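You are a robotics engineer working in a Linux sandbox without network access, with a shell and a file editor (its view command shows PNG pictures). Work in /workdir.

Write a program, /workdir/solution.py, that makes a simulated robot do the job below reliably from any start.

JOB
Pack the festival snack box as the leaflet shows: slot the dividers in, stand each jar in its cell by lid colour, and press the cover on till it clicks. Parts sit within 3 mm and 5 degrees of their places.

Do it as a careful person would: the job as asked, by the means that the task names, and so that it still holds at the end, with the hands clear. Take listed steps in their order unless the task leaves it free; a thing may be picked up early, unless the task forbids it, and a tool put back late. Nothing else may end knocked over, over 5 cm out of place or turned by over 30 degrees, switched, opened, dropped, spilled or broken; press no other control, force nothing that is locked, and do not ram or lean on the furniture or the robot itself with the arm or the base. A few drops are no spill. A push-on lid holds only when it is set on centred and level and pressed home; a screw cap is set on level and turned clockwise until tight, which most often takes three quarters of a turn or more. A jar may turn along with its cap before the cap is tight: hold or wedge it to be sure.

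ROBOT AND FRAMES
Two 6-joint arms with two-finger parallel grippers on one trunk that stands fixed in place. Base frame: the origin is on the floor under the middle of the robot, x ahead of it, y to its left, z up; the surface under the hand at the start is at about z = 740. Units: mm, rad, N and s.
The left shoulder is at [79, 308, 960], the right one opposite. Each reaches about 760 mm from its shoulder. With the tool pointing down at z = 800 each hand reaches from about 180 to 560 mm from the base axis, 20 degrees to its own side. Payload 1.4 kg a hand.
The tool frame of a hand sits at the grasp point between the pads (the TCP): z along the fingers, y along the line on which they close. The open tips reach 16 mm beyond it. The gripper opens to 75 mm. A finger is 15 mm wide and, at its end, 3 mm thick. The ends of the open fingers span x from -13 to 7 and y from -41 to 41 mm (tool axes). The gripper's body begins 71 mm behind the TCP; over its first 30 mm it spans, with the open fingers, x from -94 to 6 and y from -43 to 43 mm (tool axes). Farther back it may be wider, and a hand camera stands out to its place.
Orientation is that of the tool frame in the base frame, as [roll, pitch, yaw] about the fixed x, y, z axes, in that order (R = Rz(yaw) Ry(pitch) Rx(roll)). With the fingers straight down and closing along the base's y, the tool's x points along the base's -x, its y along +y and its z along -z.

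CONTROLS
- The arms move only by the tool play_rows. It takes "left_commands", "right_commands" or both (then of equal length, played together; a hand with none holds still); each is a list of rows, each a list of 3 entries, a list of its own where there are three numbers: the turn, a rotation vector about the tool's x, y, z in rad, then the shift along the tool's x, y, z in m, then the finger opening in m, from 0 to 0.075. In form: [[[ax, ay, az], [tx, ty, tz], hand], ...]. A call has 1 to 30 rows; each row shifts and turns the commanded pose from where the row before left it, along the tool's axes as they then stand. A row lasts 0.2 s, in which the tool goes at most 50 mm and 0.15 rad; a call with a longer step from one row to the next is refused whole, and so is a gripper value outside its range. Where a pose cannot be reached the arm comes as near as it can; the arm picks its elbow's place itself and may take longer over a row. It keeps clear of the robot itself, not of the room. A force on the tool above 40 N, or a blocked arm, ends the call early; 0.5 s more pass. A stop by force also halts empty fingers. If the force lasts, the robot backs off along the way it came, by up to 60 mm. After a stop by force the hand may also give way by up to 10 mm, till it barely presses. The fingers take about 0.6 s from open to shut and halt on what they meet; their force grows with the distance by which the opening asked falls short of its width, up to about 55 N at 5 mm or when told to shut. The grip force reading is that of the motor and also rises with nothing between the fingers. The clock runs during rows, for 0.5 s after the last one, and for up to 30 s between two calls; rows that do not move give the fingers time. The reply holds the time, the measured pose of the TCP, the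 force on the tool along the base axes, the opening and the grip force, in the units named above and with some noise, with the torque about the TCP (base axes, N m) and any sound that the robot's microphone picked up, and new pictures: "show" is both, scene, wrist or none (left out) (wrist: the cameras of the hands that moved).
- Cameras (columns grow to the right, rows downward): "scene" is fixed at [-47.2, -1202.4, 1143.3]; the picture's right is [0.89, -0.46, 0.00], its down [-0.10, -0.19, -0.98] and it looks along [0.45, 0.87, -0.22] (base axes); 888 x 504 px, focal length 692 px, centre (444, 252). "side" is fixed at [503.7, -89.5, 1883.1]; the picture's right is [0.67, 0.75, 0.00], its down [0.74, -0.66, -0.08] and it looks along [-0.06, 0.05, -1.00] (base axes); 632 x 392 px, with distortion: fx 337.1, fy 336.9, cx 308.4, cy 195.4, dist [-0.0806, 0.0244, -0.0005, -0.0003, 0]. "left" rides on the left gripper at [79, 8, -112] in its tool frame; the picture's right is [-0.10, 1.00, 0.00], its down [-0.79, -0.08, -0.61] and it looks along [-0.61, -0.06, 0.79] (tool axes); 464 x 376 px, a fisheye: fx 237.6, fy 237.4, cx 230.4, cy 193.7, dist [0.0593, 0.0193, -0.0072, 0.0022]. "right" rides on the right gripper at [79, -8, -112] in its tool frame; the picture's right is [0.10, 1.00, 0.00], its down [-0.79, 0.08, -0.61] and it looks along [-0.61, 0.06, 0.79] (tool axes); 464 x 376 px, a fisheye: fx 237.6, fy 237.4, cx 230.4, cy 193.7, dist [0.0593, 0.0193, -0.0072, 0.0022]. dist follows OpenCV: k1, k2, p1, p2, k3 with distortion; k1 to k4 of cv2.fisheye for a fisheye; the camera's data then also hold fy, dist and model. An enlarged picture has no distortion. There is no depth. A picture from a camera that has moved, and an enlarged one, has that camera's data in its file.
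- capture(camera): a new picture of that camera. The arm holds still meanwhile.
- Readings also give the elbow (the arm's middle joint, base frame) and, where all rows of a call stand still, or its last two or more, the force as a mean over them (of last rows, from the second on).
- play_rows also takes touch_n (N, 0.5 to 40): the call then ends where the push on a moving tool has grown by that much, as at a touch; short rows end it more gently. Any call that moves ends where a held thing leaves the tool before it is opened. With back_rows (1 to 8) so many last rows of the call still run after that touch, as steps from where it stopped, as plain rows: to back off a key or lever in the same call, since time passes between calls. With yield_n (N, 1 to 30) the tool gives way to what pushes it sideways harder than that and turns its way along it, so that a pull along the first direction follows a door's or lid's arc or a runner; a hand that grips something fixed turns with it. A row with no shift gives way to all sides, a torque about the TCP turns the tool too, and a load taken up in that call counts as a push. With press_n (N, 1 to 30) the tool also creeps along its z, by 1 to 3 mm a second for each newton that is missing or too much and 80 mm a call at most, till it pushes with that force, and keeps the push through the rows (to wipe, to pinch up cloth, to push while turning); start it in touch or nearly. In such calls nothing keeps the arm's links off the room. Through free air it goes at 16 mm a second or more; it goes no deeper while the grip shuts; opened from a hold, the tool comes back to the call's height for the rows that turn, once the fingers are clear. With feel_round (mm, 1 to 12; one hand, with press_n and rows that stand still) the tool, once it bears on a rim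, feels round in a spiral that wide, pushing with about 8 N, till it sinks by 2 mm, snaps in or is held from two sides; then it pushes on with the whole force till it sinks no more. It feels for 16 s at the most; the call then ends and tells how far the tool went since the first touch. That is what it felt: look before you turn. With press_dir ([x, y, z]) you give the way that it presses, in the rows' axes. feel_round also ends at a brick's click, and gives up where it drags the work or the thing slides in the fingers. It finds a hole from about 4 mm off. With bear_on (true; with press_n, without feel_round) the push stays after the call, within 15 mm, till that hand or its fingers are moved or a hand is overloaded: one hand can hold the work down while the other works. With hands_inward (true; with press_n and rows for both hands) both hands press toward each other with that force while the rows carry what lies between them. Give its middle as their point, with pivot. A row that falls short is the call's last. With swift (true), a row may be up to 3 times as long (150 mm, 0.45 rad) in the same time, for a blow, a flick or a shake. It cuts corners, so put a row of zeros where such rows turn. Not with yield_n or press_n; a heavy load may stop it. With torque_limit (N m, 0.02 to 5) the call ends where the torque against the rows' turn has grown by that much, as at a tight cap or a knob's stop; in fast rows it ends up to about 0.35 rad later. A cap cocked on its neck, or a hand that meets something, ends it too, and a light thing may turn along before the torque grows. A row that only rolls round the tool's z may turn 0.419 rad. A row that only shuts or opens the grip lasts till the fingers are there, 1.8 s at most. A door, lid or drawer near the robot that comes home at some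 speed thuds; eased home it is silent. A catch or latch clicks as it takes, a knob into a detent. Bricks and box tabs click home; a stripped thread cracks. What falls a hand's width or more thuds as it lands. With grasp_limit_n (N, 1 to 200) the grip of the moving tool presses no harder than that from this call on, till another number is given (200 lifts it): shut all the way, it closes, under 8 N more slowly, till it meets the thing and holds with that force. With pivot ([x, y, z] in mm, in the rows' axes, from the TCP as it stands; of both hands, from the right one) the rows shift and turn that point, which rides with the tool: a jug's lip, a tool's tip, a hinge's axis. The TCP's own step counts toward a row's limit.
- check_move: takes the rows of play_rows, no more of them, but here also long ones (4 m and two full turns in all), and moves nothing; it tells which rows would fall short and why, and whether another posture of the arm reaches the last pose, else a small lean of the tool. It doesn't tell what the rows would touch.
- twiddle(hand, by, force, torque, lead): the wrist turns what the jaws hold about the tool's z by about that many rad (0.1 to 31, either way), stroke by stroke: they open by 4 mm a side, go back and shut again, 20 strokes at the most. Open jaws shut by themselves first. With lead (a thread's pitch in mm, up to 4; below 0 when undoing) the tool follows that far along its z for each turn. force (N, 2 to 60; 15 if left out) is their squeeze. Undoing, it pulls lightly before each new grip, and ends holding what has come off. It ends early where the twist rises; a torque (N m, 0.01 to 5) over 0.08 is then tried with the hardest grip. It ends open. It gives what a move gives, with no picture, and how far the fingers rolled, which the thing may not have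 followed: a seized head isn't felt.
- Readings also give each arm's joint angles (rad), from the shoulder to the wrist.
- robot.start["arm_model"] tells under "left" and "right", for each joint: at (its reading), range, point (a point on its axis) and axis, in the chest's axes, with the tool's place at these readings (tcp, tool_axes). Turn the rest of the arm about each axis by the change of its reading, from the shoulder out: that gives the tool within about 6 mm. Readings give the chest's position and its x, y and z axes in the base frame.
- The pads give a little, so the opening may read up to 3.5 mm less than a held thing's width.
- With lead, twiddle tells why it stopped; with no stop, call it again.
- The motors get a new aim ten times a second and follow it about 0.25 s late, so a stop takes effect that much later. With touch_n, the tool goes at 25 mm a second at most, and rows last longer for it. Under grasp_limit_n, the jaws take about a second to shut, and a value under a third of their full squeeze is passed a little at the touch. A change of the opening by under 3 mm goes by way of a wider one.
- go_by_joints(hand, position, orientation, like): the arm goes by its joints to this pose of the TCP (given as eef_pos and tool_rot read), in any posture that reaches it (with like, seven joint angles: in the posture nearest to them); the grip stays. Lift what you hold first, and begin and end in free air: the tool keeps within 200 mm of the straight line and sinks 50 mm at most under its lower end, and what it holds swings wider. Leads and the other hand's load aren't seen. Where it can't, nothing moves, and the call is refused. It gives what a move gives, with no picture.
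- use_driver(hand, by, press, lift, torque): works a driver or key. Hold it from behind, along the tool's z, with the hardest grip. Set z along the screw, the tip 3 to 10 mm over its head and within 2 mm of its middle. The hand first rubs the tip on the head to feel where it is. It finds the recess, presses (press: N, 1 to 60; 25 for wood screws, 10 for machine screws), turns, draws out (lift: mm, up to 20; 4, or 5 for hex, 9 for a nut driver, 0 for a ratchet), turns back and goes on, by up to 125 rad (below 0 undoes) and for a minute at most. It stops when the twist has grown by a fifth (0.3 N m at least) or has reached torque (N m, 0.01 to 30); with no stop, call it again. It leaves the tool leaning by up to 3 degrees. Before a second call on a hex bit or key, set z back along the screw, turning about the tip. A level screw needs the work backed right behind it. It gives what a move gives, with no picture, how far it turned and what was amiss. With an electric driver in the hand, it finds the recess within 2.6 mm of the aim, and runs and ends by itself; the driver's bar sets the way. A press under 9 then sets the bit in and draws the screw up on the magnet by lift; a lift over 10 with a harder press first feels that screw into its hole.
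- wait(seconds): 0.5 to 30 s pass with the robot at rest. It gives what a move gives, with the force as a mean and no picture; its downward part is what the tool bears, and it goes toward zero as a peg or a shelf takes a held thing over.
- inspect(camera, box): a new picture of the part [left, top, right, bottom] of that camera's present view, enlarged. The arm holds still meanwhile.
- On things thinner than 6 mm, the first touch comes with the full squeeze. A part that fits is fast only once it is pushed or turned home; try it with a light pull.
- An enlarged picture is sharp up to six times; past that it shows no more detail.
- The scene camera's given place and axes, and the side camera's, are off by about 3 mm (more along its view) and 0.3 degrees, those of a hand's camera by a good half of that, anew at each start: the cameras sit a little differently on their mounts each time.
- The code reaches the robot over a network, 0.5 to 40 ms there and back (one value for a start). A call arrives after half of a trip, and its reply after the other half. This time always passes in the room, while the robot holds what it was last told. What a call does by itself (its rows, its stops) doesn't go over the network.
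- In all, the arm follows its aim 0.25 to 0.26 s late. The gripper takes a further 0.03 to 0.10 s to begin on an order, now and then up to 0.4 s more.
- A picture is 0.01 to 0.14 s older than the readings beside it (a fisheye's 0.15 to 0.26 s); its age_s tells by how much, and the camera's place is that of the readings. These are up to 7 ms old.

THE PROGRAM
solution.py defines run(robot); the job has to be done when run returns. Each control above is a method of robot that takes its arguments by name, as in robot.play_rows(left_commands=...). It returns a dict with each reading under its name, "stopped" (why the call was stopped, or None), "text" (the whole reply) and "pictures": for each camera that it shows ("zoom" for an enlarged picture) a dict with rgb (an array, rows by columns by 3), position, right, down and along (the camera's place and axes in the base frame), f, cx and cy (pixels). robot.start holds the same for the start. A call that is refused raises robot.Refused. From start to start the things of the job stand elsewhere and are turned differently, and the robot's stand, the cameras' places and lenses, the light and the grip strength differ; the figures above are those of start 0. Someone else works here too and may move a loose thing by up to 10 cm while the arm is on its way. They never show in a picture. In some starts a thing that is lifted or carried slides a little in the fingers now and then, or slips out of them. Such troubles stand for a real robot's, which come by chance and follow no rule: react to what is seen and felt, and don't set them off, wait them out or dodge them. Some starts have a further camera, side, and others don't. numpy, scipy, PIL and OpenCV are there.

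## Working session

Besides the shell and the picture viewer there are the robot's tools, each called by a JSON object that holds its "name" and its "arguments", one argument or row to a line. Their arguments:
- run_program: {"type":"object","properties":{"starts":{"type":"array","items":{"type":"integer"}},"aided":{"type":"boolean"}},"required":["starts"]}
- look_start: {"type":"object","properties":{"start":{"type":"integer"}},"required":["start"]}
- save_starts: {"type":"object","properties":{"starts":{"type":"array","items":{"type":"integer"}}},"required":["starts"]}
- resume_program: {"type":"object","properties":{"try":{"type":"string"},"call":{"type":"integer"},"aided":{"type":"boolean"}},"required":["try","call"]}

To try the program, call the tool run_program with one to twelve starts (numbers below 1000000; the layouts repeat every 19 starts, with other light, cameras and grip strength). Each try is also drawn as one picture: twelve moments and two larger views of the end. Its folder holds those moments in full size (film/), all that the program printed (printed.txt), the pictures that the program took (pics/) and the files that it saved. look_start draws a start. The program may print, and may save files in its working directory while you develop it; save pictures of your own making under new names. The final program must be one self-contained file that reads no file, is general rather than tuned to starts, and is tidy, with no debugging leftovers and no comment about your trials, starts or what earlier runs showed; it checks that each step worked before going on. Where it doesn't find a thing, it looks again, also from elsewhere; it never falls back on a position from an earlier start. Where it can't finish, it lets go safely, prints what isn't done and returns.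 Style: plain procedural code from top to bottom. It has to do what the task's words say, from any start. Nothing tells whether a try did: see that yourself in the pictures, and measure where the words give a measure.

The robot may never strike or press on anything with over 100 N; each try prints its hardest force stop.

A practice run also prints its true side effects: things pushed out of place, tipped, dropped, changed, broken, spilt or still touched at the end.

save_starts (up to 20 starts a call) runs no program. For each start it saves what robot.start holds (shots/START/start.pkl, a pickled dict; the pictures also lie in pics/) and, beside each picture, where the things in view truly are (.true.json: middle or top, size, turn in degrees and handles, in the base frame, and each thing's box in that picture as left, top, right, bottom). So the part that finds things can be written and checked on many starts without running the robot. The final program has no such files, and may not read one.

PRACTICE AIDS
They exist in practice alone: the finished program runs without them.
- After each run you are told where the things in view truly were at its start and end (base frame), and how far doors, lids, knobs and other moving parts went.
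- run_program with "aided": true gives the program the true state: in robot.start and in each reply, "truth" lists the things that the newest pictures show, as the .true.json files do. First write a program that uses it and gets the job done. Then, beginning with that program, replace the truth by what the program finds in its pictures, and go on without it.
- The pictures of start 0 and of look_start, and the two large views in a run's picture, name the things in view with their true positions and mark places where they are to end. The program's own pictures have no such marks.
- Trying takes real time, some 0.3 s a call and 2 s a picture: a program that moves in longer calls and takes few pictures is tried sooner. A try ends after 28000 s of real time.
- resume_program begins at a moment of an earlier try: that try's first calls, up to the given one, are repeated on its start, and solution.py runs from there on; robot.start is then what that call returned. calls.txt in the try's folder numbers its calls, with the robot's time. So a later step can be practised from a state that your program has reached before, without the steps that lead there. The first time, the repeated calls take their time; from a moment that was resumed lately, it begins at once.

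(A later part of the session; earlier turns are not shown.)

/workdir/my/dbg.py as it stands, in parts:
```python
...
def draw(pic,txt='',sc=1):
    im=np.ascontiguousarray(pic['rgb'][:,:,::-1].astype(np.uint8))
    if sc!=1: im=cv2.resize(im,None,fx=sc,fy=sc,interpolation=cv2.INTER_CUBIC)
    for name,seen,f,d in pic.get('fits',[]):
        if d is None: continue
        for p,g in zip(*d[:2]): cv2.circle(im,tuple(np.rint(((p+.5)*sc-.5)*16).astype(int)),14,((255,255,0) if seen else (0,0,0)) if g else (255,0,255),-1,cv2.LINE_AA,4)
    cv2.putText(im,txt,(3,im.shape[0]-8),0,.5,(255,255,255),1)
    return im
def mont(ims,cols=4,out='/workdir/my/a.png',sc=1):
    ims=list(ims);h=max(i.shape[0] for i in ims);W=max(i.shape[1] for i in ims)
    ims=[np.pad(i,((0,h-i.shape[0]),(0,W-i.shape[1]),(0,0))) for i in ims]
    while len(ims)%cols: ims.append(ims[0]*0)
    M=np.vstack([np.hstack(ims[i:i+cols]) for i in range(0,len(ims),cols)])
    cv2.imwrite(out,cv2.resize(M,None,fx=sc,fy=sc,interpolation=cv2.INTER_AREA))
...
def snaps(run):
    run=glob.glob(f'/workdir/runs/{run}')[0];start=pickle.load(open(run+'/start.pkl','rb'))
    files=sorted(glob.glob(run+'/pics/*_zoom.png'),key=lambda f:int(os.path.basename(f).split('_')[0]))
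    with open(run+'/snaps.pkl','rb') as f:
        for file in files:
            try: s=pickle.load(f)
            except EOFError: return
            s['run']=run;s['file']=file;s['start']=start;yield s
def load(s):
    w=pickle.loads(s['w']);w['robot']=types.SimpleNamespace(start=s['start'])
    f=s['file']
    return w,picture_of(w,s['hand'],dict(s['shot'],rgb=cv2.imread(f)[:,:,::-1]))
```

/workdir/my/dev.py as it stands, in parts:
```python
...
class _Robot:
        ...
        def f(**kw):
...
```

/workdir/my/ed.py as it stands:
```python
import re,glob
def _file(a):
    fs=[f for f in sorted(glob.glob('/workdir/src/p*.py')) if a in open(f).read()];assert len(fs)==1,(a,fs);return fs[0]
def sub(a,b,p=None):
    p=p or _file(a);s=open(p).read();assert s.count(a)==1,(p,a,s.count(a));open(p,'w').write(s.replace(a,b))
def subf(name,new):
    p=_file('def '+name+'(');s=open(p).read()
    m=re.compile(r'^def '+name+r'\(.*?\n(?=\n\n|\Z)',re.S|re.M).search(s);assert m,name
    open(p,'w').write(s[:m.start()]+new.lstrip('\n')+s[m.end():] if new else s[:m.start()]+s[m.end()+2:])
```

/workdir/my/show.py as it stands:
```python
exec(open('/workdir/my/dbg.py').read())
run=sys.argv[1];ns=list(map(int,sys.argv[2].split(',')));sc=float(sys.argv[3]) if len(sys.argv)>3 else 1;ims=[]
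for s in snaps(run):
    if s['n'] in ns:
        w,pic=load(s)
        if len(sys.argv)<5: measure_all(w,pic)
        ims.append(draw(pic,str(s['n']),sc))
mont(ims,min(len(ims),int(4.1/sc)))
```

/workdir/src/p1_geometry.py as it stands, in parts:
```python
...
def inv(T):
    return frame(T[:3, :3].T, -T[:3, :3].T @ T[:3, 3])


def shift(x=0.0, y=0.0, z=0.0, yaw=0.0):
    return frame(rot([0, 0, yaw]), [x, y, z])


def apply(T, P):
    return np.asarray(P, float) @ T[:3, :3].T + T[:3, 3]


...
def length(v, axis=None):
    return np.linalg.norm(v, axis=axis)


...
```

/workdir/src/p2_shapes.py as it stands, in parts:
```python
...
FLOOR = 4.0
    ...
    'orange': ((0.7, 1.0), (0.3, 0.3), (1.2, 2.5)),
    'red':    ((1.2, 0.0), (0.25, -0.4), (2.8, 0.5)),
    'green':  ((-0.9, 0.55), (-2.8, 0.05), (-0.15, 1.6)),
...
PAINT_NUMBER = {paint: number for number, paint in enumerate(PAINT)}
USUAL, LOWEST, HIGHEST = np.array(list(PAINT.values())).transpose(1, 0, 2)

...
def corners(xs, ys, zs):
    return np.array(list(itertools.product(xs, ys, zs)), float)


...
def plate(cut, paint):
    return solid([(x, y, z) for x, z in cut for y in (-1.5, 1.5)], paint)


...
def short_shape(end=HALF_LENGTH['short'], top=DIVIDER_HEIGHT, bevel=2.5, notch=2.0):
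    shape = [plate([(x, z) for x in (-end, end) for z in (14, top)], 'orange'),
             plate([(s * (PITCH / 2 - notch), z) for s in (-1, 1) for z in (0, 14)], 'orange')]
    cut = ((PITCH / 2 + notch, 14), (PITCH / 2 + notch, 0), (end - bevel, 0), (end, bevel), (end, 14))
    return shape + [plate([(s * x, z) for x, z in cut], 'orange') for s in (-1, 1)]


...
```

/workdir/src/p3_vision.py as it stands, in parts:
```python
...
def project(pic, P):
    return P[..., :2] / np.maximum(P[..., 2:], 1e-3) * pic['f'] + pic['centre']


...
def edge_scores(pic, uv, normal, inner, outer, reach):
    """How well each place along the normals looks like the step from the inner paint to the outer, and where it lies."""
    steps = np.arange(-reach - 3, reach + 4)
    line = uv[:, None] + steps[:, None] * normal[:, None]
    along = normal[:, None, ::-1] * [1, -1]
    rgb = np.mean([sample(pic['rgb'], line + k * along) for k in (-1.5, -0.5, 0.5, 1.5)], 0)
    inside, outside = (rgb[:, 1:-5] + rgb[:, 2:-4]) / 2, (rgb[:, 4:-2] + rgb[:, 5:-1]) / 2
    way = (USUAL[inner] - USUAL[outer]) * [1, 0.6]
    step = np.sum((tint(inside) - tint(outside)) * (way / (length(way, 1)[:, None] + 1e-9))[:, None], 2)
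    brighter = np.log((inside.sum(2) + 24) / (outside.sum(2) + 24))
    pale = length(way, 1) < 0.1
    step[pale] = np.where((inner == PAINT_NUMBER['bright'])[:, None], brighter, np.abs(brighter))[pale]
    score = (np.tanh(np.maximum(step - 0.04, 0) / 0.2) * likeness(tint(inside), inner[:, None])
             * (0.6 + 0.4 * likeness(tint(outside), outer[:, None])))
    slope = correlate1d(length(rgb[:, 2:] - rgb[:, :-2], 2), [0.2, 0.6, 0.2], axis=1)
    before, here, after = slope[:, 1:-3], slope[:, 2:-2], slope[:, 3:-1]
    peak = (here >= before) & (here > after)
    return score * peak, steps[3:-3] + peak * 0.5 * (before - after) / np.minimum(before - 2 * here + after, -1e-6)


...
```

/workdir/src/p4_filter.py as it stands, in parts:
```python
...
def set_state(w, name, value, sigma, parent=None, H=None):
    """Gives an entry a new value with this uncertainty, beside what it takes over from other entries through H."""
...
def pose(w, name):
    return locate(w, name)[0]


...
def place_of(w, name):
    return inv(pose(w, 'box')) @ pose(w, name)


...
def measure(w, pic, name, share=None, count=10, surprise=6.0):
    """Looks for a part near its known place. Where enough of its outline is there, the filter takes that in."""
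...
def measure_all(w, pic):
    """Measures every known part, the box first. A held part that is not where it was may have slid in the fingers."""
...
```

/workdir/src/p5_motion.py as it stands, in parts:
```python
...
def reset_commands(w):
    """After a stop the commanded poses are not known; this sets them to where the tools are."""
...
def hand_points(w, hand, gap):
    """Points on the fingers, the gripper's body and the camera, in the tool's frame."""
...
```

{"name": "resume_program", "arguments": {
  "try": "017_start6",
  "call": 711
}}

```text
start 6: the program ran to its end; ended at 1682 s after 38 calls; force stops 0; side effects: none; picture: runs/022_start6/film.png
truly, at the start (base frame, mm): long divider middle [392.0, 50.0, 766.0], turned -90.0 degrees; long divider middle [430.0, 50.0, 766.0], turned -90.0 degrees; short divider middle [382.0, 330.0, 766.0], turned -90.0 degrees; short divider middle [417.0, 330.0, 766.0], turned -90.0 degrees; short divider middle [452.0, 330.0, 766.0], turned -90.0 degrees; boondi jar middle [484.0, -298.0, 778.0], turned 4.0 degrees; laddu jar middle [667.0, -167.0, 778.0], turned 30.0 degrees; murukku jar middle [422.0, -200.0, 778.0], turned -90.0 degrees; chegodi jar middle [568.0, -265.0, 778.0], turned -108.0 degrees; murukku jar middle [483.0, -140.0, 778.0], turned 93.0 degrees; chegodi jar middle [384.0, -382.0, 778.0], turned -51.0 degrees; chegodi jar middle [602.0, -200.0, 778.0], turned -90.0 degrees; murukku jar middle [458.0, -383.0, 778.0], turned -95.0 degrees; chegodi jar middle [422.0, -125.0, 778.0], turned -90.0 degrees; murukku jar middle [642.0, -337.0, 778.0], turned 167.0 degrees; laddu jar middle [422.0, -275.0, 778.0], turned -90.0 degrees
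truly, at the end (base frame, mm): long divider middle [598.0, 48.0, 770.0], turned -90.0 degrees; long divider middle [540.0, 48.0, 770.0], turned -90.0 degrees; short divider middle [382.0, 330.0, 766.0], turned -90.0 degrees; short divider middle [569.0, 106.0, 770.0], turned 180.0 degrees; short divider middle [568.0, -10.0, 770.0], turned 180.0 degrees; boondi jar middle [510.0, -38.0, 782.0], turned 50.0 degrees; laddu jar middle [667.0, -167.0, 778.0], turned 30.0 degrees; murukku jar middle [570.0, 135.0, 782.0], turned -89.0 degrees; chegodi jar middle [569.0, 20.0, 782.0], turned -107.0 degrees; murukku jar middle [627.0, 19.0, 782.0], turned 110.0 degrees; chegodi jar middle [512.0, 136.0, 782.0], turned 55.0 degrees; chegodi jar middle [627.0, -39.0, 782.0], turned -14.0 degrees; murukku jar middle [510.0, 77.0, 782.0], turned -3.0 degrees; chegodi jar middle [570.0, 78.0, 782.0], turned -104.0 degrees; murukku jar middle [569.0, -40.0, 782.0], turned -147.0 degrees; laddu jar middle [511.0, 20.0, 782.0], turned -58.0 degrees
```

```bash
cd /workdir && cat runs/022_start6/trace.txt | sed 's/left_//g' | cut -c1-400; python3 my/tri.py 022_start6 11
```

```text
712 gap 55 54.7 0.1 moved [ 4.1 -1.2  2.1]
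715 gap 0 28.3 60.2 moved [ 0.3  0.4 -0.1]
716 8 {'stopped': None, 'clock': 1646.5, 'eef_pos': [569.8, 50.1, 848.0], 'tool_rot': [-3.052, 0.513, 2.978], 'force': [-3.3, 0.2, 9.1], 'mean force': [-3.11, 0.65, 6.08], 'still pressing with': 8, 'wrist_torque': [0.18, 0.15, 0.15], 'width': 28.3, 'grasp_force': 60.1}
719 11 {'stopped': None, 'clock': 1650.1, 'eef_pos': [570.1, 49.9, 847.5], 'tool_rot': [-3.053, 0.515, 2.979], 'force': [-3.6, 2.0, 11.7], 'mean force': [-3.8, 0.73, 11.05], 'still pressing with': 11, 'wrist_torque': [0.16, 0.17, -0.01], 'width': 28.3, 'grasp_force': 60.2}
722 14 {'stopped': None, 'clock': 1653.7, 'eef_pos': [569.3, 50.0, 846.2], 'tool_rot': [-3.053, 0.513, 2.978], 'force': [-5.1, 1.2, 14.5], 'mean force': [-4.9, 1.37, 14.42], 'still pressing with': 14, 'wrist_torque': [0.13, 0.14, -0.02], 'width': 28.3, 'grasp_force': 59.5, 'heard': 'snap'}
725 17 {'stopped': None, 'clock': 1657.3, 'eef_pos': [569.6, 50.0, 845.8], 'tool_rot': [-3.052, 0.517, 2.978], 'force': [-6.9, 2.6, 17.7], 'mean force': [-5.51, 1.79, 16.88], 'still pressing with': 17, 'wrist_torque': [0.13, 0.19, 0.0], 'width': 28.3, 'grasp_force': 60.2}
728 20 {'stopped': None, 'clock': 1660.9, 'eef_pos': [570.3, 50.0, 845.3], 'tool_rot': [-3.051, 0.522, 2.977], 'force': [-8.3, 3.4, 20.0], 'mean force': [-7.49, 2.41, 19.28], 'still pressing with': 20, 'wrist_torque': [0.18, 0.22, -0.01], 'width': 28.3, 'grasp_force': 60.0}
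731 23 {'stopped': None, 'clock': 1664.5, 'eef_pos': [570.5, 49.8, 844.6], 'tool_rot': [-3.051, 0.523, 2.977], 'force': [-11.2, 3.6, 23.9], 'mean force': [-9.26, 3.35, 22.3], 'still pressing with': 23, 'wrist_torque': [0.14, 0.25, 0.01], 'width': 28.3, 'grasp_force': 60.2}
734 26 {'stopped': None, 'clock': 1668.1, 'eef_pos': [571.1, 49.7, 843.9], 'tool_rot': [-3.051, 0.525, 2.978], 'force': [-12.7, 6.1, 26.3], 'mean force': [-11.43, 4.78, 24.72], 'still pressing with': 26, 'wrist_torque': [0.13, 0.3, 0.01], 'width': 28.3, 'grasp_force': 60.4}
737 30 {'stopped': None, 'clock': 1671.7, 'eef_pos': [571.0, 49.7, 841.6], 'tool_rot': [-3.053, 0.525, 2.977], 'force': [-16.7, 6.3, 29.4], 'mean force': [-14.58, 5.68, 28.45], 'still pressing with': 30, 'wrist_torque': [0.17, 0.27, 0.13], 'width': 28.3, 'grasp_force': 59.9}
740 30 {'stopped': None, 'clock': 1675.3, 'eef_pos': [570.7, 50.0, 847.4], 'tool_rot': [-3.05, 0.527, 2.978], 'force': [-7.8, 2.7, 3.9], 'mean force': [-10.83, 3.66, 13.65], 'wrist_torque': [-0.07, -0.05, 0.04], 'width': 28.3, 'grasp_force': 60.1}
743 30 {'stopped': None, 'clock': 1676.5, 'eef_pos': [570.7, 50.0, 847.4], 'tool_rot': [-3.05, 0.527, 2.978], 'force': [-7.6, 2.8, 4.5], 'mean force': [-8.1, 2.65, 4.1], 'wrist_torque': [0.02, 0.0, 0.01], 'width': 28.3, 'grasp_force': 60.2}
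745 clock: 1678.0
eef_pos: [570.3, 49.4, 848.6]
tool_rot: [-3.049, 0.527, 2.976]
force: [-2.0, -0.4, 1.1]
wrist_torque: [-0.03, -0.08, -0.02]
width: 28.3
grasp_force: 59.3
joint angles: [0.454, 0.944, 0.0, 1.016, 0.651, 1.625, 0.248]
elbow: [270.1, 198.0, 1115.0]

746 gap 55 55.2 0.1 moved [-0.1  0.   0.1]
749 move l 8 [579.  58. 902.] err [-0.5  0.  -0.9] [-0.  0. -0.] F [-4.  1. -1.] w 55.2
749 END real 57 cpu 1
[np.float64(0.4119922630560928), np.float64(0.43846153846153846)]
0 cover [-0.02  0.    0.   -0.    0.   -0.  ] box [-0.01  0.01  0.   -0.  ] rel [-0.01 -0.    0.   -0.  ]
1 cover [ 0.39 -0.27 -0.15 -0.06  0.09 -0.01] box [ 0.23 -0.22 -0.06 -0.01] rel [ 0.15 -0.05 -0.09 -0.  ]
2 cover [ 0.65 -0.47 -0.28 -0.05  0.14 -0.02] box [ 0.52 -0.38 -0.14 -0.02] rel [ 0.13 -0.09 -0.14  0.  ]
3 cover [ 0.49 -0.27 -1.32  0.02  0.02  0.03] box [ 0.75 -0.45 -0.61 -0.02] rel [-0.25  0.18 -0.71  0.05]
4 cover [ 0.81 -0.36 -1.4   0.03  0.02  0.02] box [ 1.06 -0.55 -0.68 -0.04] rel [-0.25  0.19 -0.72  0.06]
5 cover [ 1.15 -0.45 -1.45  0.02  0.02 -0.  ] box [ 1.42 -0.63 -0.74 -0.05] rel [-0.28  0.19 -0.7   0.05]
6 cover [ 1.54 -0.53 -1.51  0.03  0.03 -0.02] box [ 1.82 -0.71 -0.8  -0.07] rel [-0.28  0.18 -0.7   0.06]
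7 cover [ 1.98 -0.62 -1.57  0.03  0.04 -0.04] box [ 2.28 -0.79 -0.87 -0.09] rel [-0.3   0.18 -0.7   0.05]
8 cover [ 2.22 -0.74 -1.65  0.04  0.04 -0.01] box [ 2.5  -0.94 -0.94 -0.07] rel [-0.28  0.2  -0.71  0.06]
9 cover [ 2.16 -0.58 -1.56  0.07  0.03  0.03] box [ 2.42 -0.75 -0.86 -0.05] rel [-0.26  0.17 -0.7   0.07]
10 cover [ 2.25 -0.72 -1.76  0.12  0.03  0.03] box [ 2.45 -0.87 -1.04 -0.06] rel [-0.19  0.15 -0.72  0.09]
```

```bash
cd /workdir
python3 my/show.py 017_start12 92,93 1.5 raw; cp my/a.png my/b.png
cat > my/tshort.py <<'E'
exec(open('/workdir/my/dbg.py').read())
ims=[]
for run,lim in (('017_start12',130),('017_start6',330)):
  for s in snaps(run):
    if s['n']>lim: break
    w,pic=load(s)
    tr=[t for t in s['truth'] if 'short' in t['name'] and abs(t['centre'][2]-770)<.6]
    for name,k in list(w['kind'].items()):
        if k=='short' and not w['parent'][name] and 'box' in w['kind'] and np.all(np.abs(place_of(w,name)[:2,3])<80) and tr:
            y=np.round(place_of(w,name)[1,3]/58)*58
            set_state(w,name,pose(w,'box')@shift(0,y,FLOOR),[0.4,0.3,1,0.01,0.01,0.002])
            measure(w,pic,'box');pic['fits']=[];ok=measure(w,pic,name);f=pic['fits'][-1][2]
            if f['marks']>25:
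                print(run,s['n'],s['hand'],name,ok,round(f['share'],2),f['marks'],place_of(w,name)[:3,3]-[0,y,4])
                if len(ims)<12 and s['n'] in eval(sys.argv[1]): ims.append(draw(pic,str(s['n']),1.5))
if ims: mont(ims,2)
E
python3 my/tshort.py 92,93 | head -70
```

```text
017_start12 92 left short 3 False 0.32 87 [-0. -0.  0.]
017_start12 93 right short 3 True 0.95 44 [-0.2  -0.05 -2.78]
017_start12 97 right short 3 False 0.27 78 [-0.  0.  0.]
017_start12 99 right short 3 False 0.28 76 [ 0. -0.  0.]
017_start12 101 right short 3 False 0.22 78 [-0. -0.  0.]
017_start6 97 left short 4 False 0.43 77 [ 0. -0.  0.]
017_start6 98 right short 4 True 0.68 44 [ 0.01 -0.38 -3.21]
017_start6 101 left short 4 True 0.51 90 [-0.01  0.08 -0.13]
017_start6 104 left short 4 True 0.67 54 [-0.02  0.07 -0.27]
017_start6 116 left short 4 True 0.45 73 [-0.   -0.06 -0.01]
017_start6 117 right short 4 True 0.8 40 [-0.08 -0.36 -3.69]
017_start6 120 left short 4 True 0.65 71 [-0.01 -0.1  -0.06]
017_start6 122 left short 4 True 0.68 59 [-0.03 -0.12 -0.05]
017_start6 134 left short 4 False 0.42 73 [ 0. -0.  0.]
017_start6 135 right short 4 True 0.76 42 [ 0.01 -0.43 -3.59]
017_start6 139 right short 4 True 0.48 67 [-0.    0.19  0.11]
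017_start6 141 right short 4 True 0.62 56 [-0.01  0.06 -0.21]
017_start6 155 right short 4 False 0.42 74 [ 0. -0.  0.]
017_start6 156 left short 4 True 0.73 49 [-0.33  0.03 -3.04]
017_start6 160 left short 4 True 0.66 67 [-0.03 -0.24 -0.  ]
017_start6 162 left short 4 True 0.64 58 [-0.03 -0.15 -0.06]
017_start6 180 left short 4 False 0.44 75 [ 0. -0.  0.]
017_start6 181 right short 4 True 0.79 39 [-0.09 -0.38 -3.95]
017_start6 192 left short 4 False 0.41 51 [0. 0. 0.]
017_start6 193 right short 4 True 0.58 57 [-0.17  0.18 -0.21]
017_start6 199 left short 2 False 0.36 81 [-0. -0.  0.]
017_start6 199 left short 4 True 0.5 48 [ 0.06  0.11 -0.55]
017_start6 200 right short 2 True 0.88 40 [-0.27 -0.07 -3.47]
017_start6 200 right short 4 True 0.79 42 [-0.04 -0.35 -3.61]
017_start6 203 left short 2 True 0.51 79 [-0.01  0.14 -0.19]
017_start6 203 left short 4 True 0.73 41 [ 0.08  0.12 -0.44]
017_start6 205 left short 2 True 0.57 63 [-0.01  0.19 -0.28]
017_start6 205 left short 4 True 0.81 37 [ 0.13  0.09 -0.51]
017_start6 209 left short 4 False 0.44 48 [ 0. -0.  0.]
017_start6 210 right short 4 True 0.56 55 [-0.13  0.15  0.06]
017_start6 217 left short 2 True 0.51 73 [-0.01 -0.18 -0.03]
017_start6 217 left short 4 True 0.51 51 [ 0.08  0.15 -0.71]
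017_start6 218 right short 2 True 0.81 42 [-0.05 -0.21 -3.08]
017_start6 218 right short 4 True 0.72 47 [-0.04 -0.29 -3.17]
017_start6 221 left short 2 True 0.58 73 [-0.01 -0.23 -0.03]
017_start6 221 left short 4 True 0.73 41 [ 0.08  0.14 -0.49]
017_start6 223 left short 2 True 0.58 67 [-0.01  0.01 -0.02]
017_start6 223 left short 4 True 0.77 39 [ 0.17  0.18 -0.48]
017_start6 227 left short 4 False 0.4 48 [ 0. -0.  0.]
017_start6 228 right short 4 True 0.58 55 [-0.04  0.03 -0.16]
017_start6 232 left short 4 False 0.41 51 [-0. -0.  0.]
017_start6 233 right short 4 True 0.58 50 [-0.01 -0.03 -0.38]
017_start6 238 left short 4 True 0.53 51 [ 0.08  0.06 -0.39]
017_start6 239 right short 4 True 0.62 50 [-0.08  0.04 -0.66]
017_start6 245 left short 2 False 0.36 78 [ 0. -0.  0.]
017_start6 245 left short 4 True 0.53 51 [-0.02 -0.   -0.5 ]
017_start6 246 right short 2 True 0.73 45 [-0.01 -0.22 -2.85]
017_start6 246 right short 4 True 0.76 42 [-0.01 -0.38 -3.53]
017_start6 249 left short 2 False 0.44 79 [-0.  0.  0.]
017_start6 249 left short 4 True 0.71 45 [ 0.03  0.02 -0.53]
017_start6 253 left short 2 True 0.62 63 [-0.01  0.15 -0.17]
017_start6 253 left short 4 True 0.82 39 [ 0.03 -0.06 -0.49]
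017_start6 257 left short 4 False 0.43 49 [-0. -0.  0.]
017_start6 258 right short 4 True 0.58 52 [-0.08  0.06 -0.08]
017_start6 260 left short 4 False 0.39 51 [0. 0. 0.]
017_start6 261 right short 4 True 0.6 52 [-0.11  0.09 -0.2 ]
017_start6 267 left short 2 False 0.45 74 [ 0. -0.  0.]
017_start6 267 left short 4 True 0.5 56 [-0.01  0.01 -0.41]
017_start6 268 right short 2 True 0.9 41 [-0.26 -0.09 -3.69]
017_start6 268 right short 4 True 0.83 46 [-0.23 -0.21 -4.15]
017_start6 271 left short 2 True 0.55 76 [-0.02 -0.03 -0.11]
017_start6 271 left short 4 True 0.76 41 [ 0.05  0.07 -0.43]
017_start6 273 left short 2 True 0.62 66 [-0.02  0.02 -0.08]
017_start6 273 left short 4 True 0.82 39 [ 0.06  0.01 -0.51]
017_start6 277 left short 4 True 0.56 59 [-0.02  0.05 -0.37]
```

View /workdir/my/b.png

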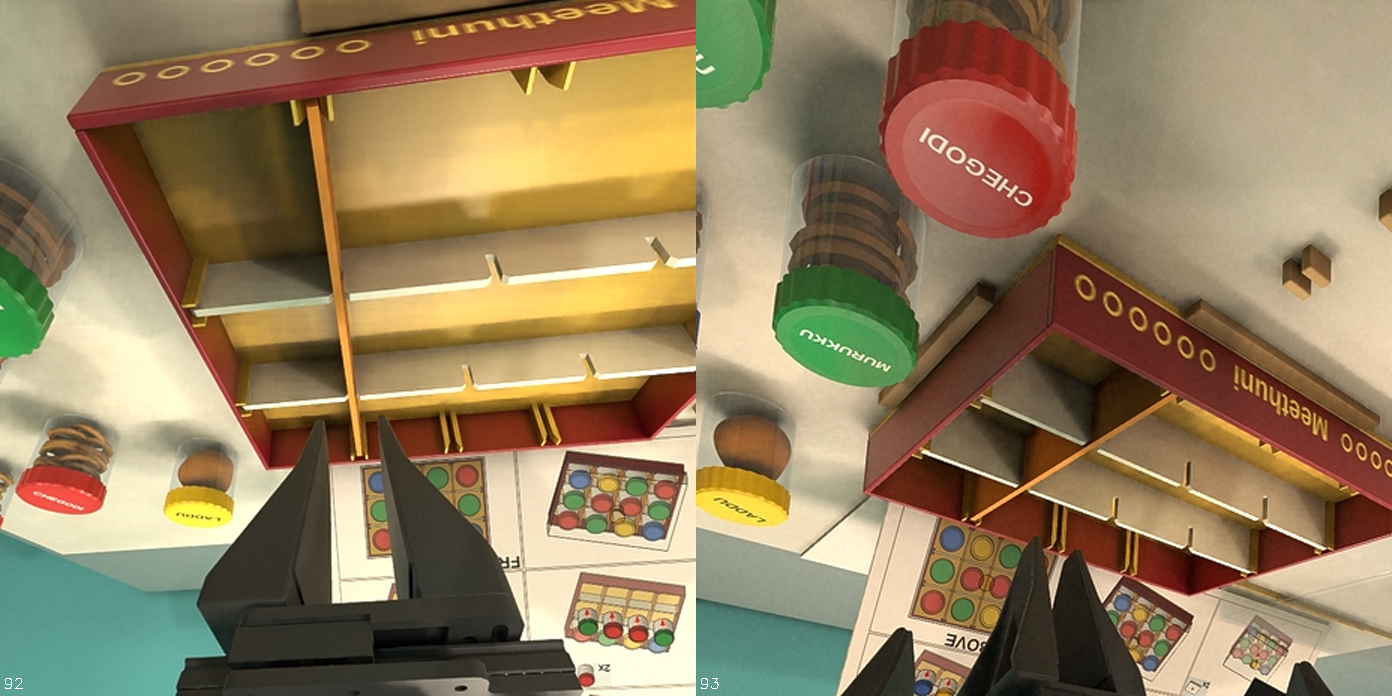

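```bash
cd /workdir && python3 - <<'E'
exec(open('/workdir/my/ed.py').read())
sub("""    'red':    ((1.2""","""    'amber':  ((0.7, 1.0), (0.22, 0.3), (1.2, 2.5)),
    'red':    ((1.2""")
sub("""USUAL, LOWEST, HIGHEST =""","""LIT = [PAINT_NUMBER['bright'], PAINT_NUMBER['amber']]      # the dividers' top faces, which catch the light
USUAL, LOWEST, HIGHEST =""")
sub("""    shape = [plate([(x, z) for x in (-end, end) for z in (14, top)], 'orange'),
""","""    shape = [plate([(x, z) for x in (-end, end) for z in (top - 0.1, top)], 'amber'),
             plate([(x, z) for x in (-end, end) for z in (14, top - 0.1)], 'orange'),
""")
sub("np.where((inner == PAINT_NUMBER['bright'])[:, None]","np.where(np.isin(inner, LIT)[:, None]")
E
python3 my/tshort.py 92,93,97,98 | awk '{print $2,$3,$6,$7,$8,$9,$10,$11,$12,$13}' | head -60 | paste - - 
```

```text
92 left False 0.34 70 [-0. -0. 0.]  	93 right True 0.79 87 [-0.09 0.06 -0.29]  
97 right False 0.42 57 [-0. 0. 0.]  	99 right False 0.44 85 [ 0. -0. 0.] 
101 right False 0.31 68 [-0. -0. 0.]  	97 left True 0.49 87 [-0.01 0.17 -0.09]  
98 right True 0.64 95 [-0.02 -0.02 -0.29]  	101 left False 0.44 62 [0. 0. 0.]  
104 left True 0.72 72 [-0.02 0.08 -0.14]  	116 left True 0.53 81 [-0.01 -0.01 0.04]  
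117 right True 0.69 85 [-0.02 -0.06 -0.5 ] 	120 left True 0.62 81 [ 0.02 -0.04 0.14] 
122 left True 0.74 80 [-0.02 -0.11 0.04]  	134 left True 0.52 82 [-0.01 0.09 -0.08]  
135 right True 0.67 85 [-0. -0.07 -0.56]  	139 right True 0.55 69 [0. 0.16 0.27]  
141 right True 0.76 72 [-0.01 0.04 -0.01]  	155 right True 0.56 71 [ 0.02 -0.07 0.22] 
156 left True 0.64 102 [-0.17 -0.13 -0.24]  	160 left True 0.67 92 [-0.02 -0.2 0.1 ] 
162 left True 0.67 76 [-0.03 -0.14 0.09]  	180 left True 0.52 84 [-0.01 0.21 -0.14]  
181 right True 0.73 85 [-0.08 -0.03 -0.87]  	192 left True 0.66 89 [-0.07 0.04 -0.82]  
193 right True 0.75 101 [-0.03 0.01 -0.07]  	199 left False 0.43 86 [-0. -0. 0.]  
199 left True 0.71 85 [ 0.08 0.1 -0.69] 	200 right True 0.7 86 [-0.13 0.02 -0.9 ] 
200 right True 0.69 86 [-0.04 -0.03 -0.65]  	203 left True 0.51 84 [0.03 0.21 0.29]  
203 left True 0.82 71 [ 0.04 0.12 -0.57] 	205 left True 0.63 79 [-0.02 0.19 -0.12]  
205 left True 0.89 64 [ 0.09 0.1 -0.56] 	209 left True 0.66 88 [ 0.11 0.13 -0.71] 
210 right True 0.75 95 [-0.07 0.05 -0.15]  	217 left False 0.44 73 [-0. -0. 0.]  
217 left True 0.7 87 [ 0.09 0.12 -0.73] 	218 right True 0.67 85 [-0.02 -0.04 -0.61]  
218 right True 0.67 92 [-0.03 0. -0.18]  	221 left True 0.51 68 [-0.02 -0.15 0.08]  
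221 left True 0.82 67 [ 0.04 0.14 -0.58] 	223 left True 0.68 74 [-0.02 0.01 0.12]  
223 left True 0.86 65 [ 0.13 0.18 -0.57] 	227 left True 0.66 86 [ 0.06 0.06 -0.42] 
228 right True 0.78 91 [-0.04 -0.01 -0.41]  	232 left True 0.66 88 [-0. 0.07 -0.58]  
233 right True 0.74 86 [-0.03 -0.07 -0.83]  	238 left True 0.66 87 [ 0.12 0.09 -0.44] 
239 right True 0.77 86 [-0.04 -0.06 -0.81]  	245 left False 0.43 82 [ 0. -0. 0.] 
245 left True 0.72 89 [-0.05 0.02 -0.57]  	246 right True 0.66 82 [-0.01 -0.03 -0.41]  
246 right True 0.68 87 [ 0. -0.07 -0.47] 	249 left True 0.46 72 [ 0. 0.17 -0.02] 
249 left True 0.83 76 [-0.03 0.03 -0.55]  	253 left True 0.66 79 [-0.01 0.16 -0.04]  
253 left True 0.88 67 [-0.01 -0.03 -0.51]  	257 left True 0.66 88 [ 0.1 0.12 -0.51] 
258 right True 0.76 91 [-0.08 0.04 -0.32]  	260 left True 0.64 88 [-0. 0.08 -0.5 ] 
```

View /workdir/my/a.png

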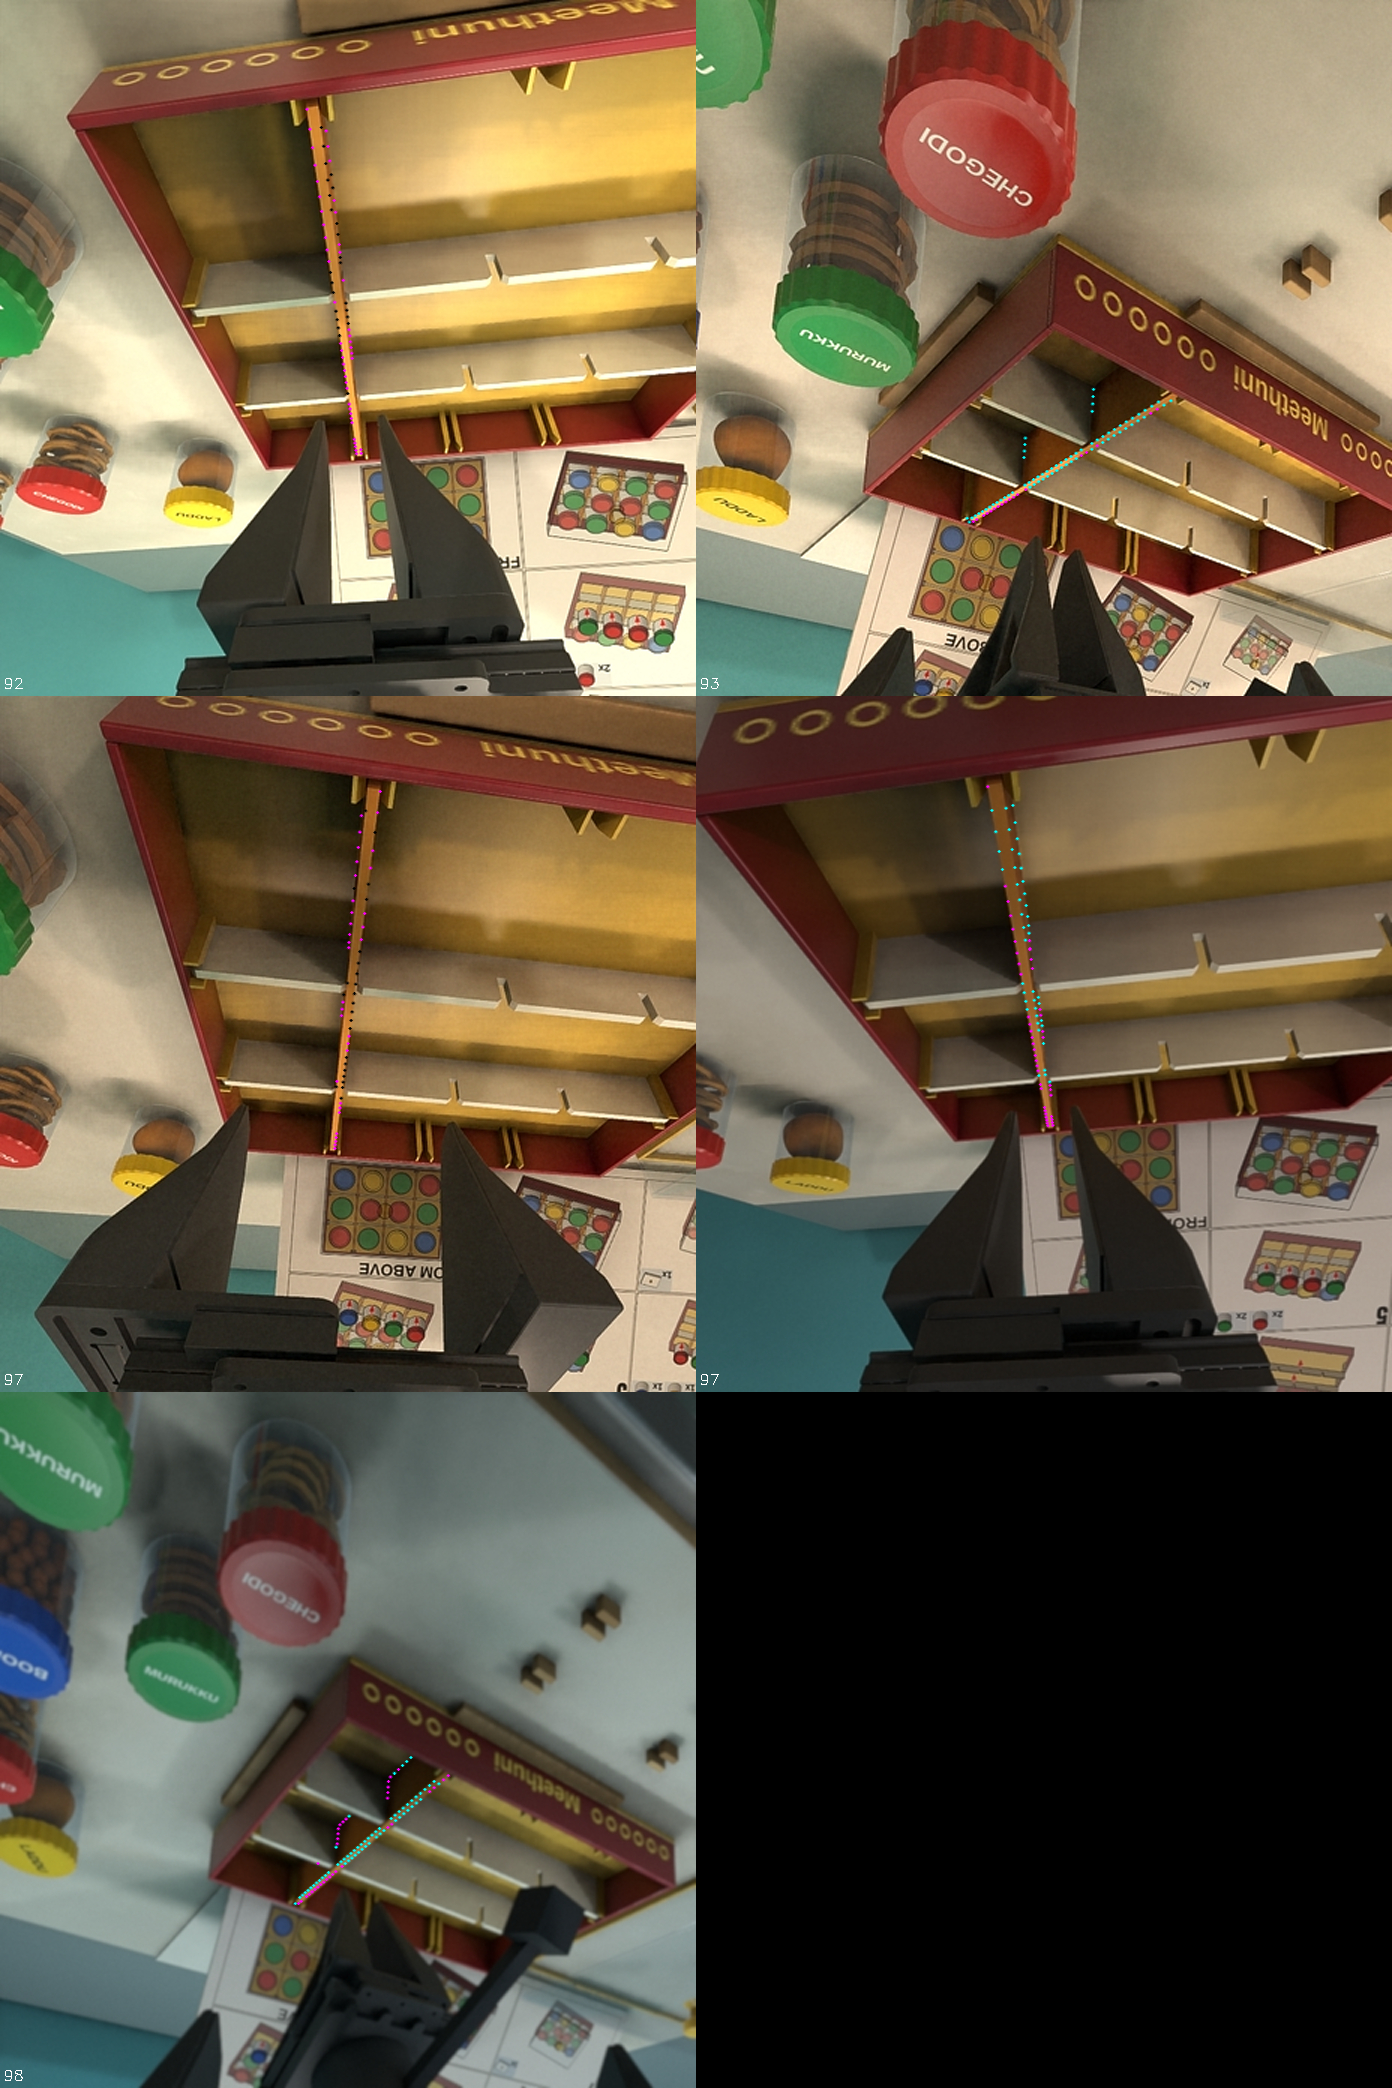

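```bash
cd /workdir && python3 - <<'E'
exec(open('/workdir/my/ed.py').read())
sub("""    pale = length(way, 1) < 0.1
    step[pale] = np.where(np.isin(inner, LIT)[:, None], brighter, np.abs(brighter))[pale]
""","""    alike, lit = length(way, 1)[:, None] < 0.1, np.isin(inner, LIT)[:, None]
    step = np.where(lit, np.maximum(step * ~alike, brighter), np.where(alike, np.abs(brighter), step))
""")
E
python3 my/tshort.py 0, | awk '{print $2,substr($3,1,1),$7,$8,$9,$10,$11,$12,$13}' | head -36 | paste - - -; grep -n "FORGET\|STOP" runs/016_start8/trace.txt runs/013_start3/trace.txt | cut -c1-200 | head; awk '$1>=140 && $1<=156' runs/016_start8/trace.txt | cut -c1-200;  awk '$1>=39 && $1<=48' runs/013_start3/trace.txt | cut -c1-200
```

```text
92 l 0.79 72 [-0.05 -0. -0.45]  	93 r 0.99 87 [-0.09 0.07 -0.3 ] 	97 r 0.76 59 [-0.08 0.13 -0.52]  
99 r 0.67 84 [-0.09 0.13 -0.23]  	101 r 0.68 71 [-0.05 0.07 -0.24]  	97 l 0.87 86 [-0.01 0.16 0.09]  
98 r 0.8 93 [ 0.01 -0.02 0.02] 	101 l 0.93 60 [-0. 0.18 0.13]  	104 l 0.93 76 [-0.02 0.08 -0.03]  
116 l 0.87 78 [-0.01 -0.04 0.2 ] 	117 r 0.86 86 [-0.08 0.02 -0.45]  	120 l 0.83 81 [ 0.01 -0.06 0.26] 
122 l 0.94 78 [-0.02 -0.12 0.15]  	134 l 0.85 81 [-0.01 0.05 0.11]  	135 r 0.82 87 [-0.02 -0.03 -0.4 ] 
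139 r 0.71 69 [-0. 0.16 0.33]  	141 r 0.83 72 [-0.01 0.04 0.05]  	155 r 0.74 70 [ 0. -0.06 0.23] 
156 l 0.89 101 [-0.18 -0.14 -0.26]  	160 l 0.89 90 [-0.03 -0.22 0.23]  	162 l 0.91 75 [-0.02 -0.15 0.23]  
180 l 0.87 84 [-0.01 0.2 0.03]  	181 r 0.91 85 [-0.14 0.04 -0.75]  	192 l 0.96 89 [-0.07 0.04 -0.67]  
193 r 0.88 101 [-0.09 0.07 -0.09]  	199 l 0.84 88 [-0. 0.13 0.06]  	199 l 1.0 86 [ 0.08 0.08 -0.51] 
200 r 0.84 86 [-0.15 0.05 -0.74]  	200 r 0.88 85 [-0.05 -0. -0.48]  	203 l 0.85 80 [-0. 0.17 0.04]  
203 l 1.0 69 [ 0.04 0.11 -0.58] 	205 l 0.9 80 [-0.01 0.19 0.03]  	205 l 1.0 64 [ 0.09 0.1 -0.53] 
209 l 0.95 88 [ 0.08 0.14 -0.55] 	210 r 0.87 95 [-0.12 0.12 -0.13]  	217 l 0.82 73 [-0.01 -0.1 0.18]  
runs/016_start8/trace.txt:171:148 STOP stopped in row 13 (left hand): the held thing left the tool; the commanded pose is now the measured one
runs/016_start8/trace.txt:172:150 FORGET long 0 [399.4  43.2 752. ]
runs/013_start3/trace.txt:51:42 STOP stopped in row 10 (right hand): the held thing left the tool; the commanded pose is now the measured one
runs/013_start3/trace.txt:52:43 FORGET long 0 [297.2  -0.4 752. ]
140 gap 20.0 20.0 0.1 moved [ 0.5  0.7 -0.2]
141 move l 8 [501.  70. 839.] err [-1.   0.7 -3.2] [ 0.4  0.5 -0.1] F [ 0. -0. -1.] w 20.0
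141 ==== PACK long [-29.   0.] box [472.1  48.4] -0.51
141 == TAKE long 0 left [335.  69. 780.] tilt 0 heading -91 t 362.4
142 move r 22 [ 190. -500.  980.] err [-0.2  0.7 -0.1] [-0.1 -0.1  0.1] F [-2.  2. -2.] w 75.1
143 move l 19 [335.  69. 836.] err [ 0.3 -0.3 -0.2] [-0.3 -0.  -0.1] F [1. 0. 1.] w 75.1
144 look l box:0.84/85 long0:0.93/86 | at [-136.8   -0.2   14. ] tilt[0. 0.] E[ 0.2 -0.2  0. ]
145 move l 8 [335.  69. 780.] err [-0.7 -1.1  0.2] [-0.4 -0.1 -0. ] F [0. 0. 1.] w 19.4
146 look l box:0.81/78 long0:0.69/108 | at [-136.8   -0.2   14. ] tilt[0. 0.] E[ 0.2 -0.2  0. ]
147 gap 0.0 2.0 52.1 moved [-0.2 -0.1 -0.1]
148 STOP stopped in row 13 (left hand): the held thing left the tool; the commanded pose is now the measured one
150 FORGET long 0 [399.4  43.2 752. ]
151 move l 16 [368.  57. 951.] err [-0.   0.9 -1. ] [ 0.4  0.5 -0. ] F [ 1. -0. -1.] w 75.1
152 discover [] rejected [] 1.7
152 look l box:0.74/359
153 move l 10 [336.  38. 944.] err [ 1.1 -0.4 -1. ] [-0.2  0.2  0.1] F [ 3. -2.  1.] w 75.1
154 discover [] rejected [] 1.7
154 look l box:0.74/317
155 move l 16 [378.  82. 949.] err [0.3 0.1 0.7] [ 0.1 -0.3  0. ] F [-2.  1. -1.] w 75.1
156 discover [] rejected [] 1.7
156 look l box:0.79/393
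39 move r 8 [285. -24. 780.] err [-1.3  0.9  0.8] [-0.   0.3  0.4] F [0. 1. 1.] w 20.2
40 look r box:0.78/112 long0:0.74/144 short3!:0.37/38 cover17!:0.24/34 | at [-174.6    0.2   14. ] tilt[0. 0.] E[0.4 0.2 0. ]
41 gap 0.0 1.8 55.3 moved [ 0.9 -0.3 -0.1]
42 STOP stopped in row 10 (right hand): the held thing left the tool; the commanded pose is now the measured one
43 FORGET long 0 [297.2  -0.4 752. ]
44 move r 11 [277. -15. 955.] err [-0.4 -1.4  1.1] [-0.1  0.1 -0.2] F [-2. -3. -2.] w 74.9
45 discover [] rejected [] 2.0
45 look r box:0.78/295 short2!:0.90/10
46 move r 10 [286. -63. 946.] err [-0.1  1.5 -0.8] [0.  0.3 0.1] F [2. 3. 1.] w 74.9
47 discover [] rejected [] 2.4
47 look r box:0.59/206 short2!:0.25/118
48 move r 16 [254.  -7. 951.] err [ 0.1 -0.8  1.2] [-0.1 -0.1  0.4] F [-1. -3. -1.] w 74.9
```

```bash
cd /workdir && python3 my/show.py 016_start8 152,154,156 1 raw; cp my/a.png my/b.png; python3 my/show.py 013_start3 45,47,49 1 raw; python3 -c "
import cv2,numpy as np
cv2.imwrite('my/a.png',np.vstack([cv2.imread('my/b.png'),cv2.imread('my/a.png')]))"
```

```text
(no output)
```

View /workdir/my/a.png

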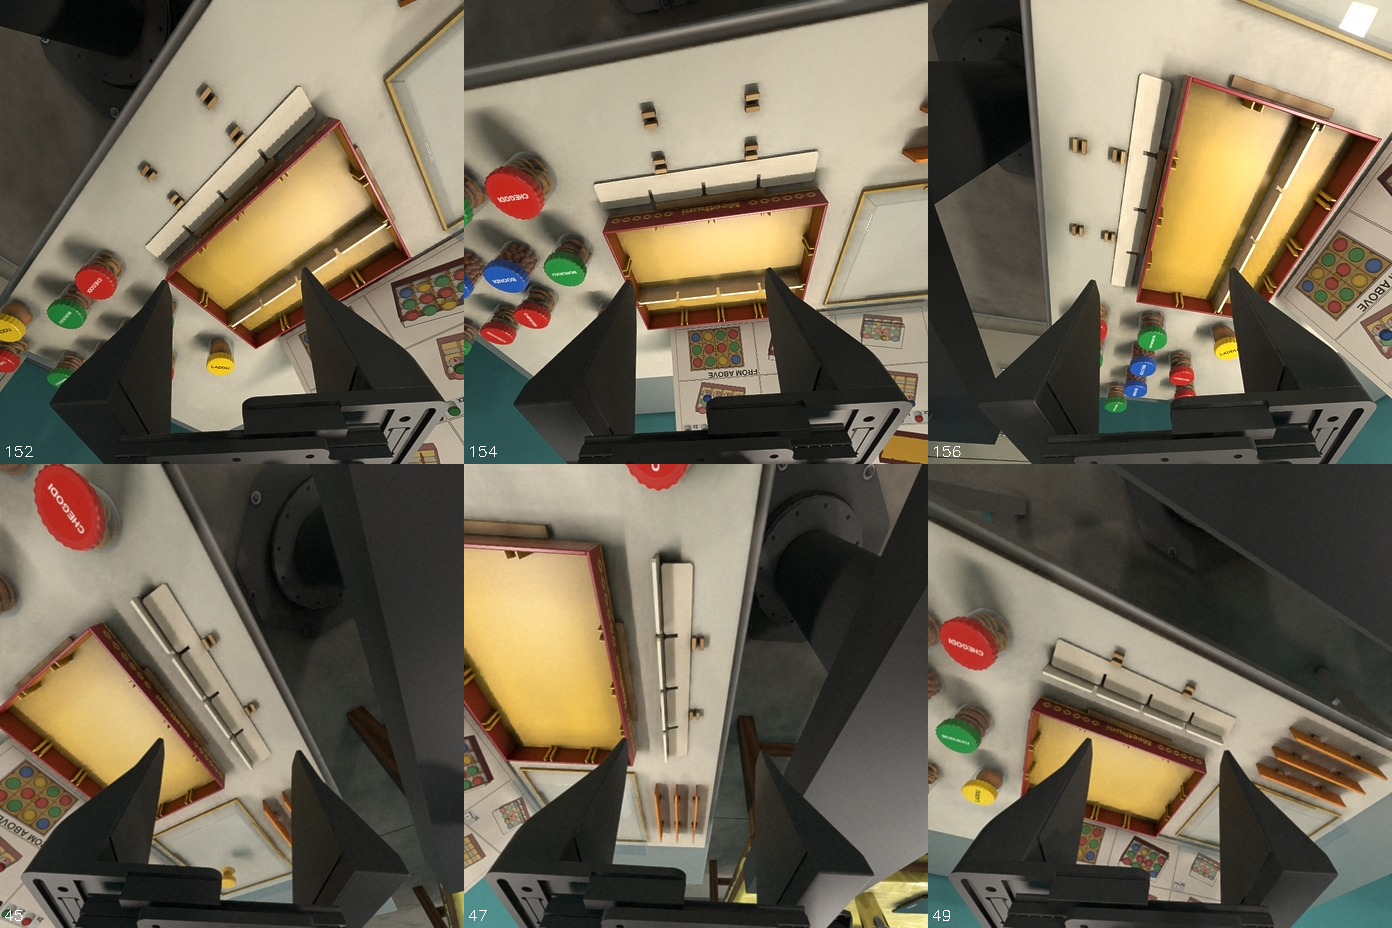

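```bash
cd /workdir && cat > my/track.py <<'E'
exec(open('/workdir/my/dbg.py').read())
def wire(pic,T,pts,box,sc=5):
    uv=project(pic,apply(T,pts));c=uv.mean(0).astype(int);x0,y0=c-box
    im=cv2.warpAffine(pic['rgb'][:,:,::-1].astype(np.uint8),np.float32([[sc,0,(-x0+.5)*sc-.5],[0,sc,(-y0+.5)*sc-.5]]),(300,300),flags=cv2.INTER_CUBIC)
    for p in uv: cv2.circle(im,tuple(np.rint((p-[x0,y0]+.5)*sc-.5).astype(int)),2,(255,0,255),-1)
    return im
ims=[]
for run,ns in (('016_start8',(152,154,156)),('017_start6',(726,670))):
  for s in snaps(run):
    if s['n'] in ns:
        w,pic=load(s);measure_all(w,pic);C=inv(pose(w,pic['camera'])@pic['turn'])@pose(w,'box')
        blk=lambda a:corners((a-6,a+6),(-7.8,-1.8,1.8,7.8),(0,12))
        if s['n']!=670: ims.append(wire(pic,C@shift(-175,0,0,np.pi/2),blk(-58 if s['n']==726 else 58),30))
        if s['n']==726:
            ims.append(wire(pic,inv(pose(w,pic['camera'])@pic['turn'])@pose(w,'left'),hand_points(w,'left',55)[42:],50,3))
for s in snaps('017_start12'):
    if s['n'] in range(190,215):
        w,pic=load(s);C=inv(pose(w,pic['camera'])@pic['turn'])@pose(w,'box');T=C@shift(-115,280,0,np.pi/2)
        if length(T[:3,3])<330 and len(ims)<8:
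          for x in(-115,-150,-185): ims.append(wire(pic,C@shift(x,280,0,np.pi/2),np.vstack([blk(43),blk(-43)]),100,1.5))
mont(ims,4)
E
python3 my/track.py
```

```text
(no output)
```

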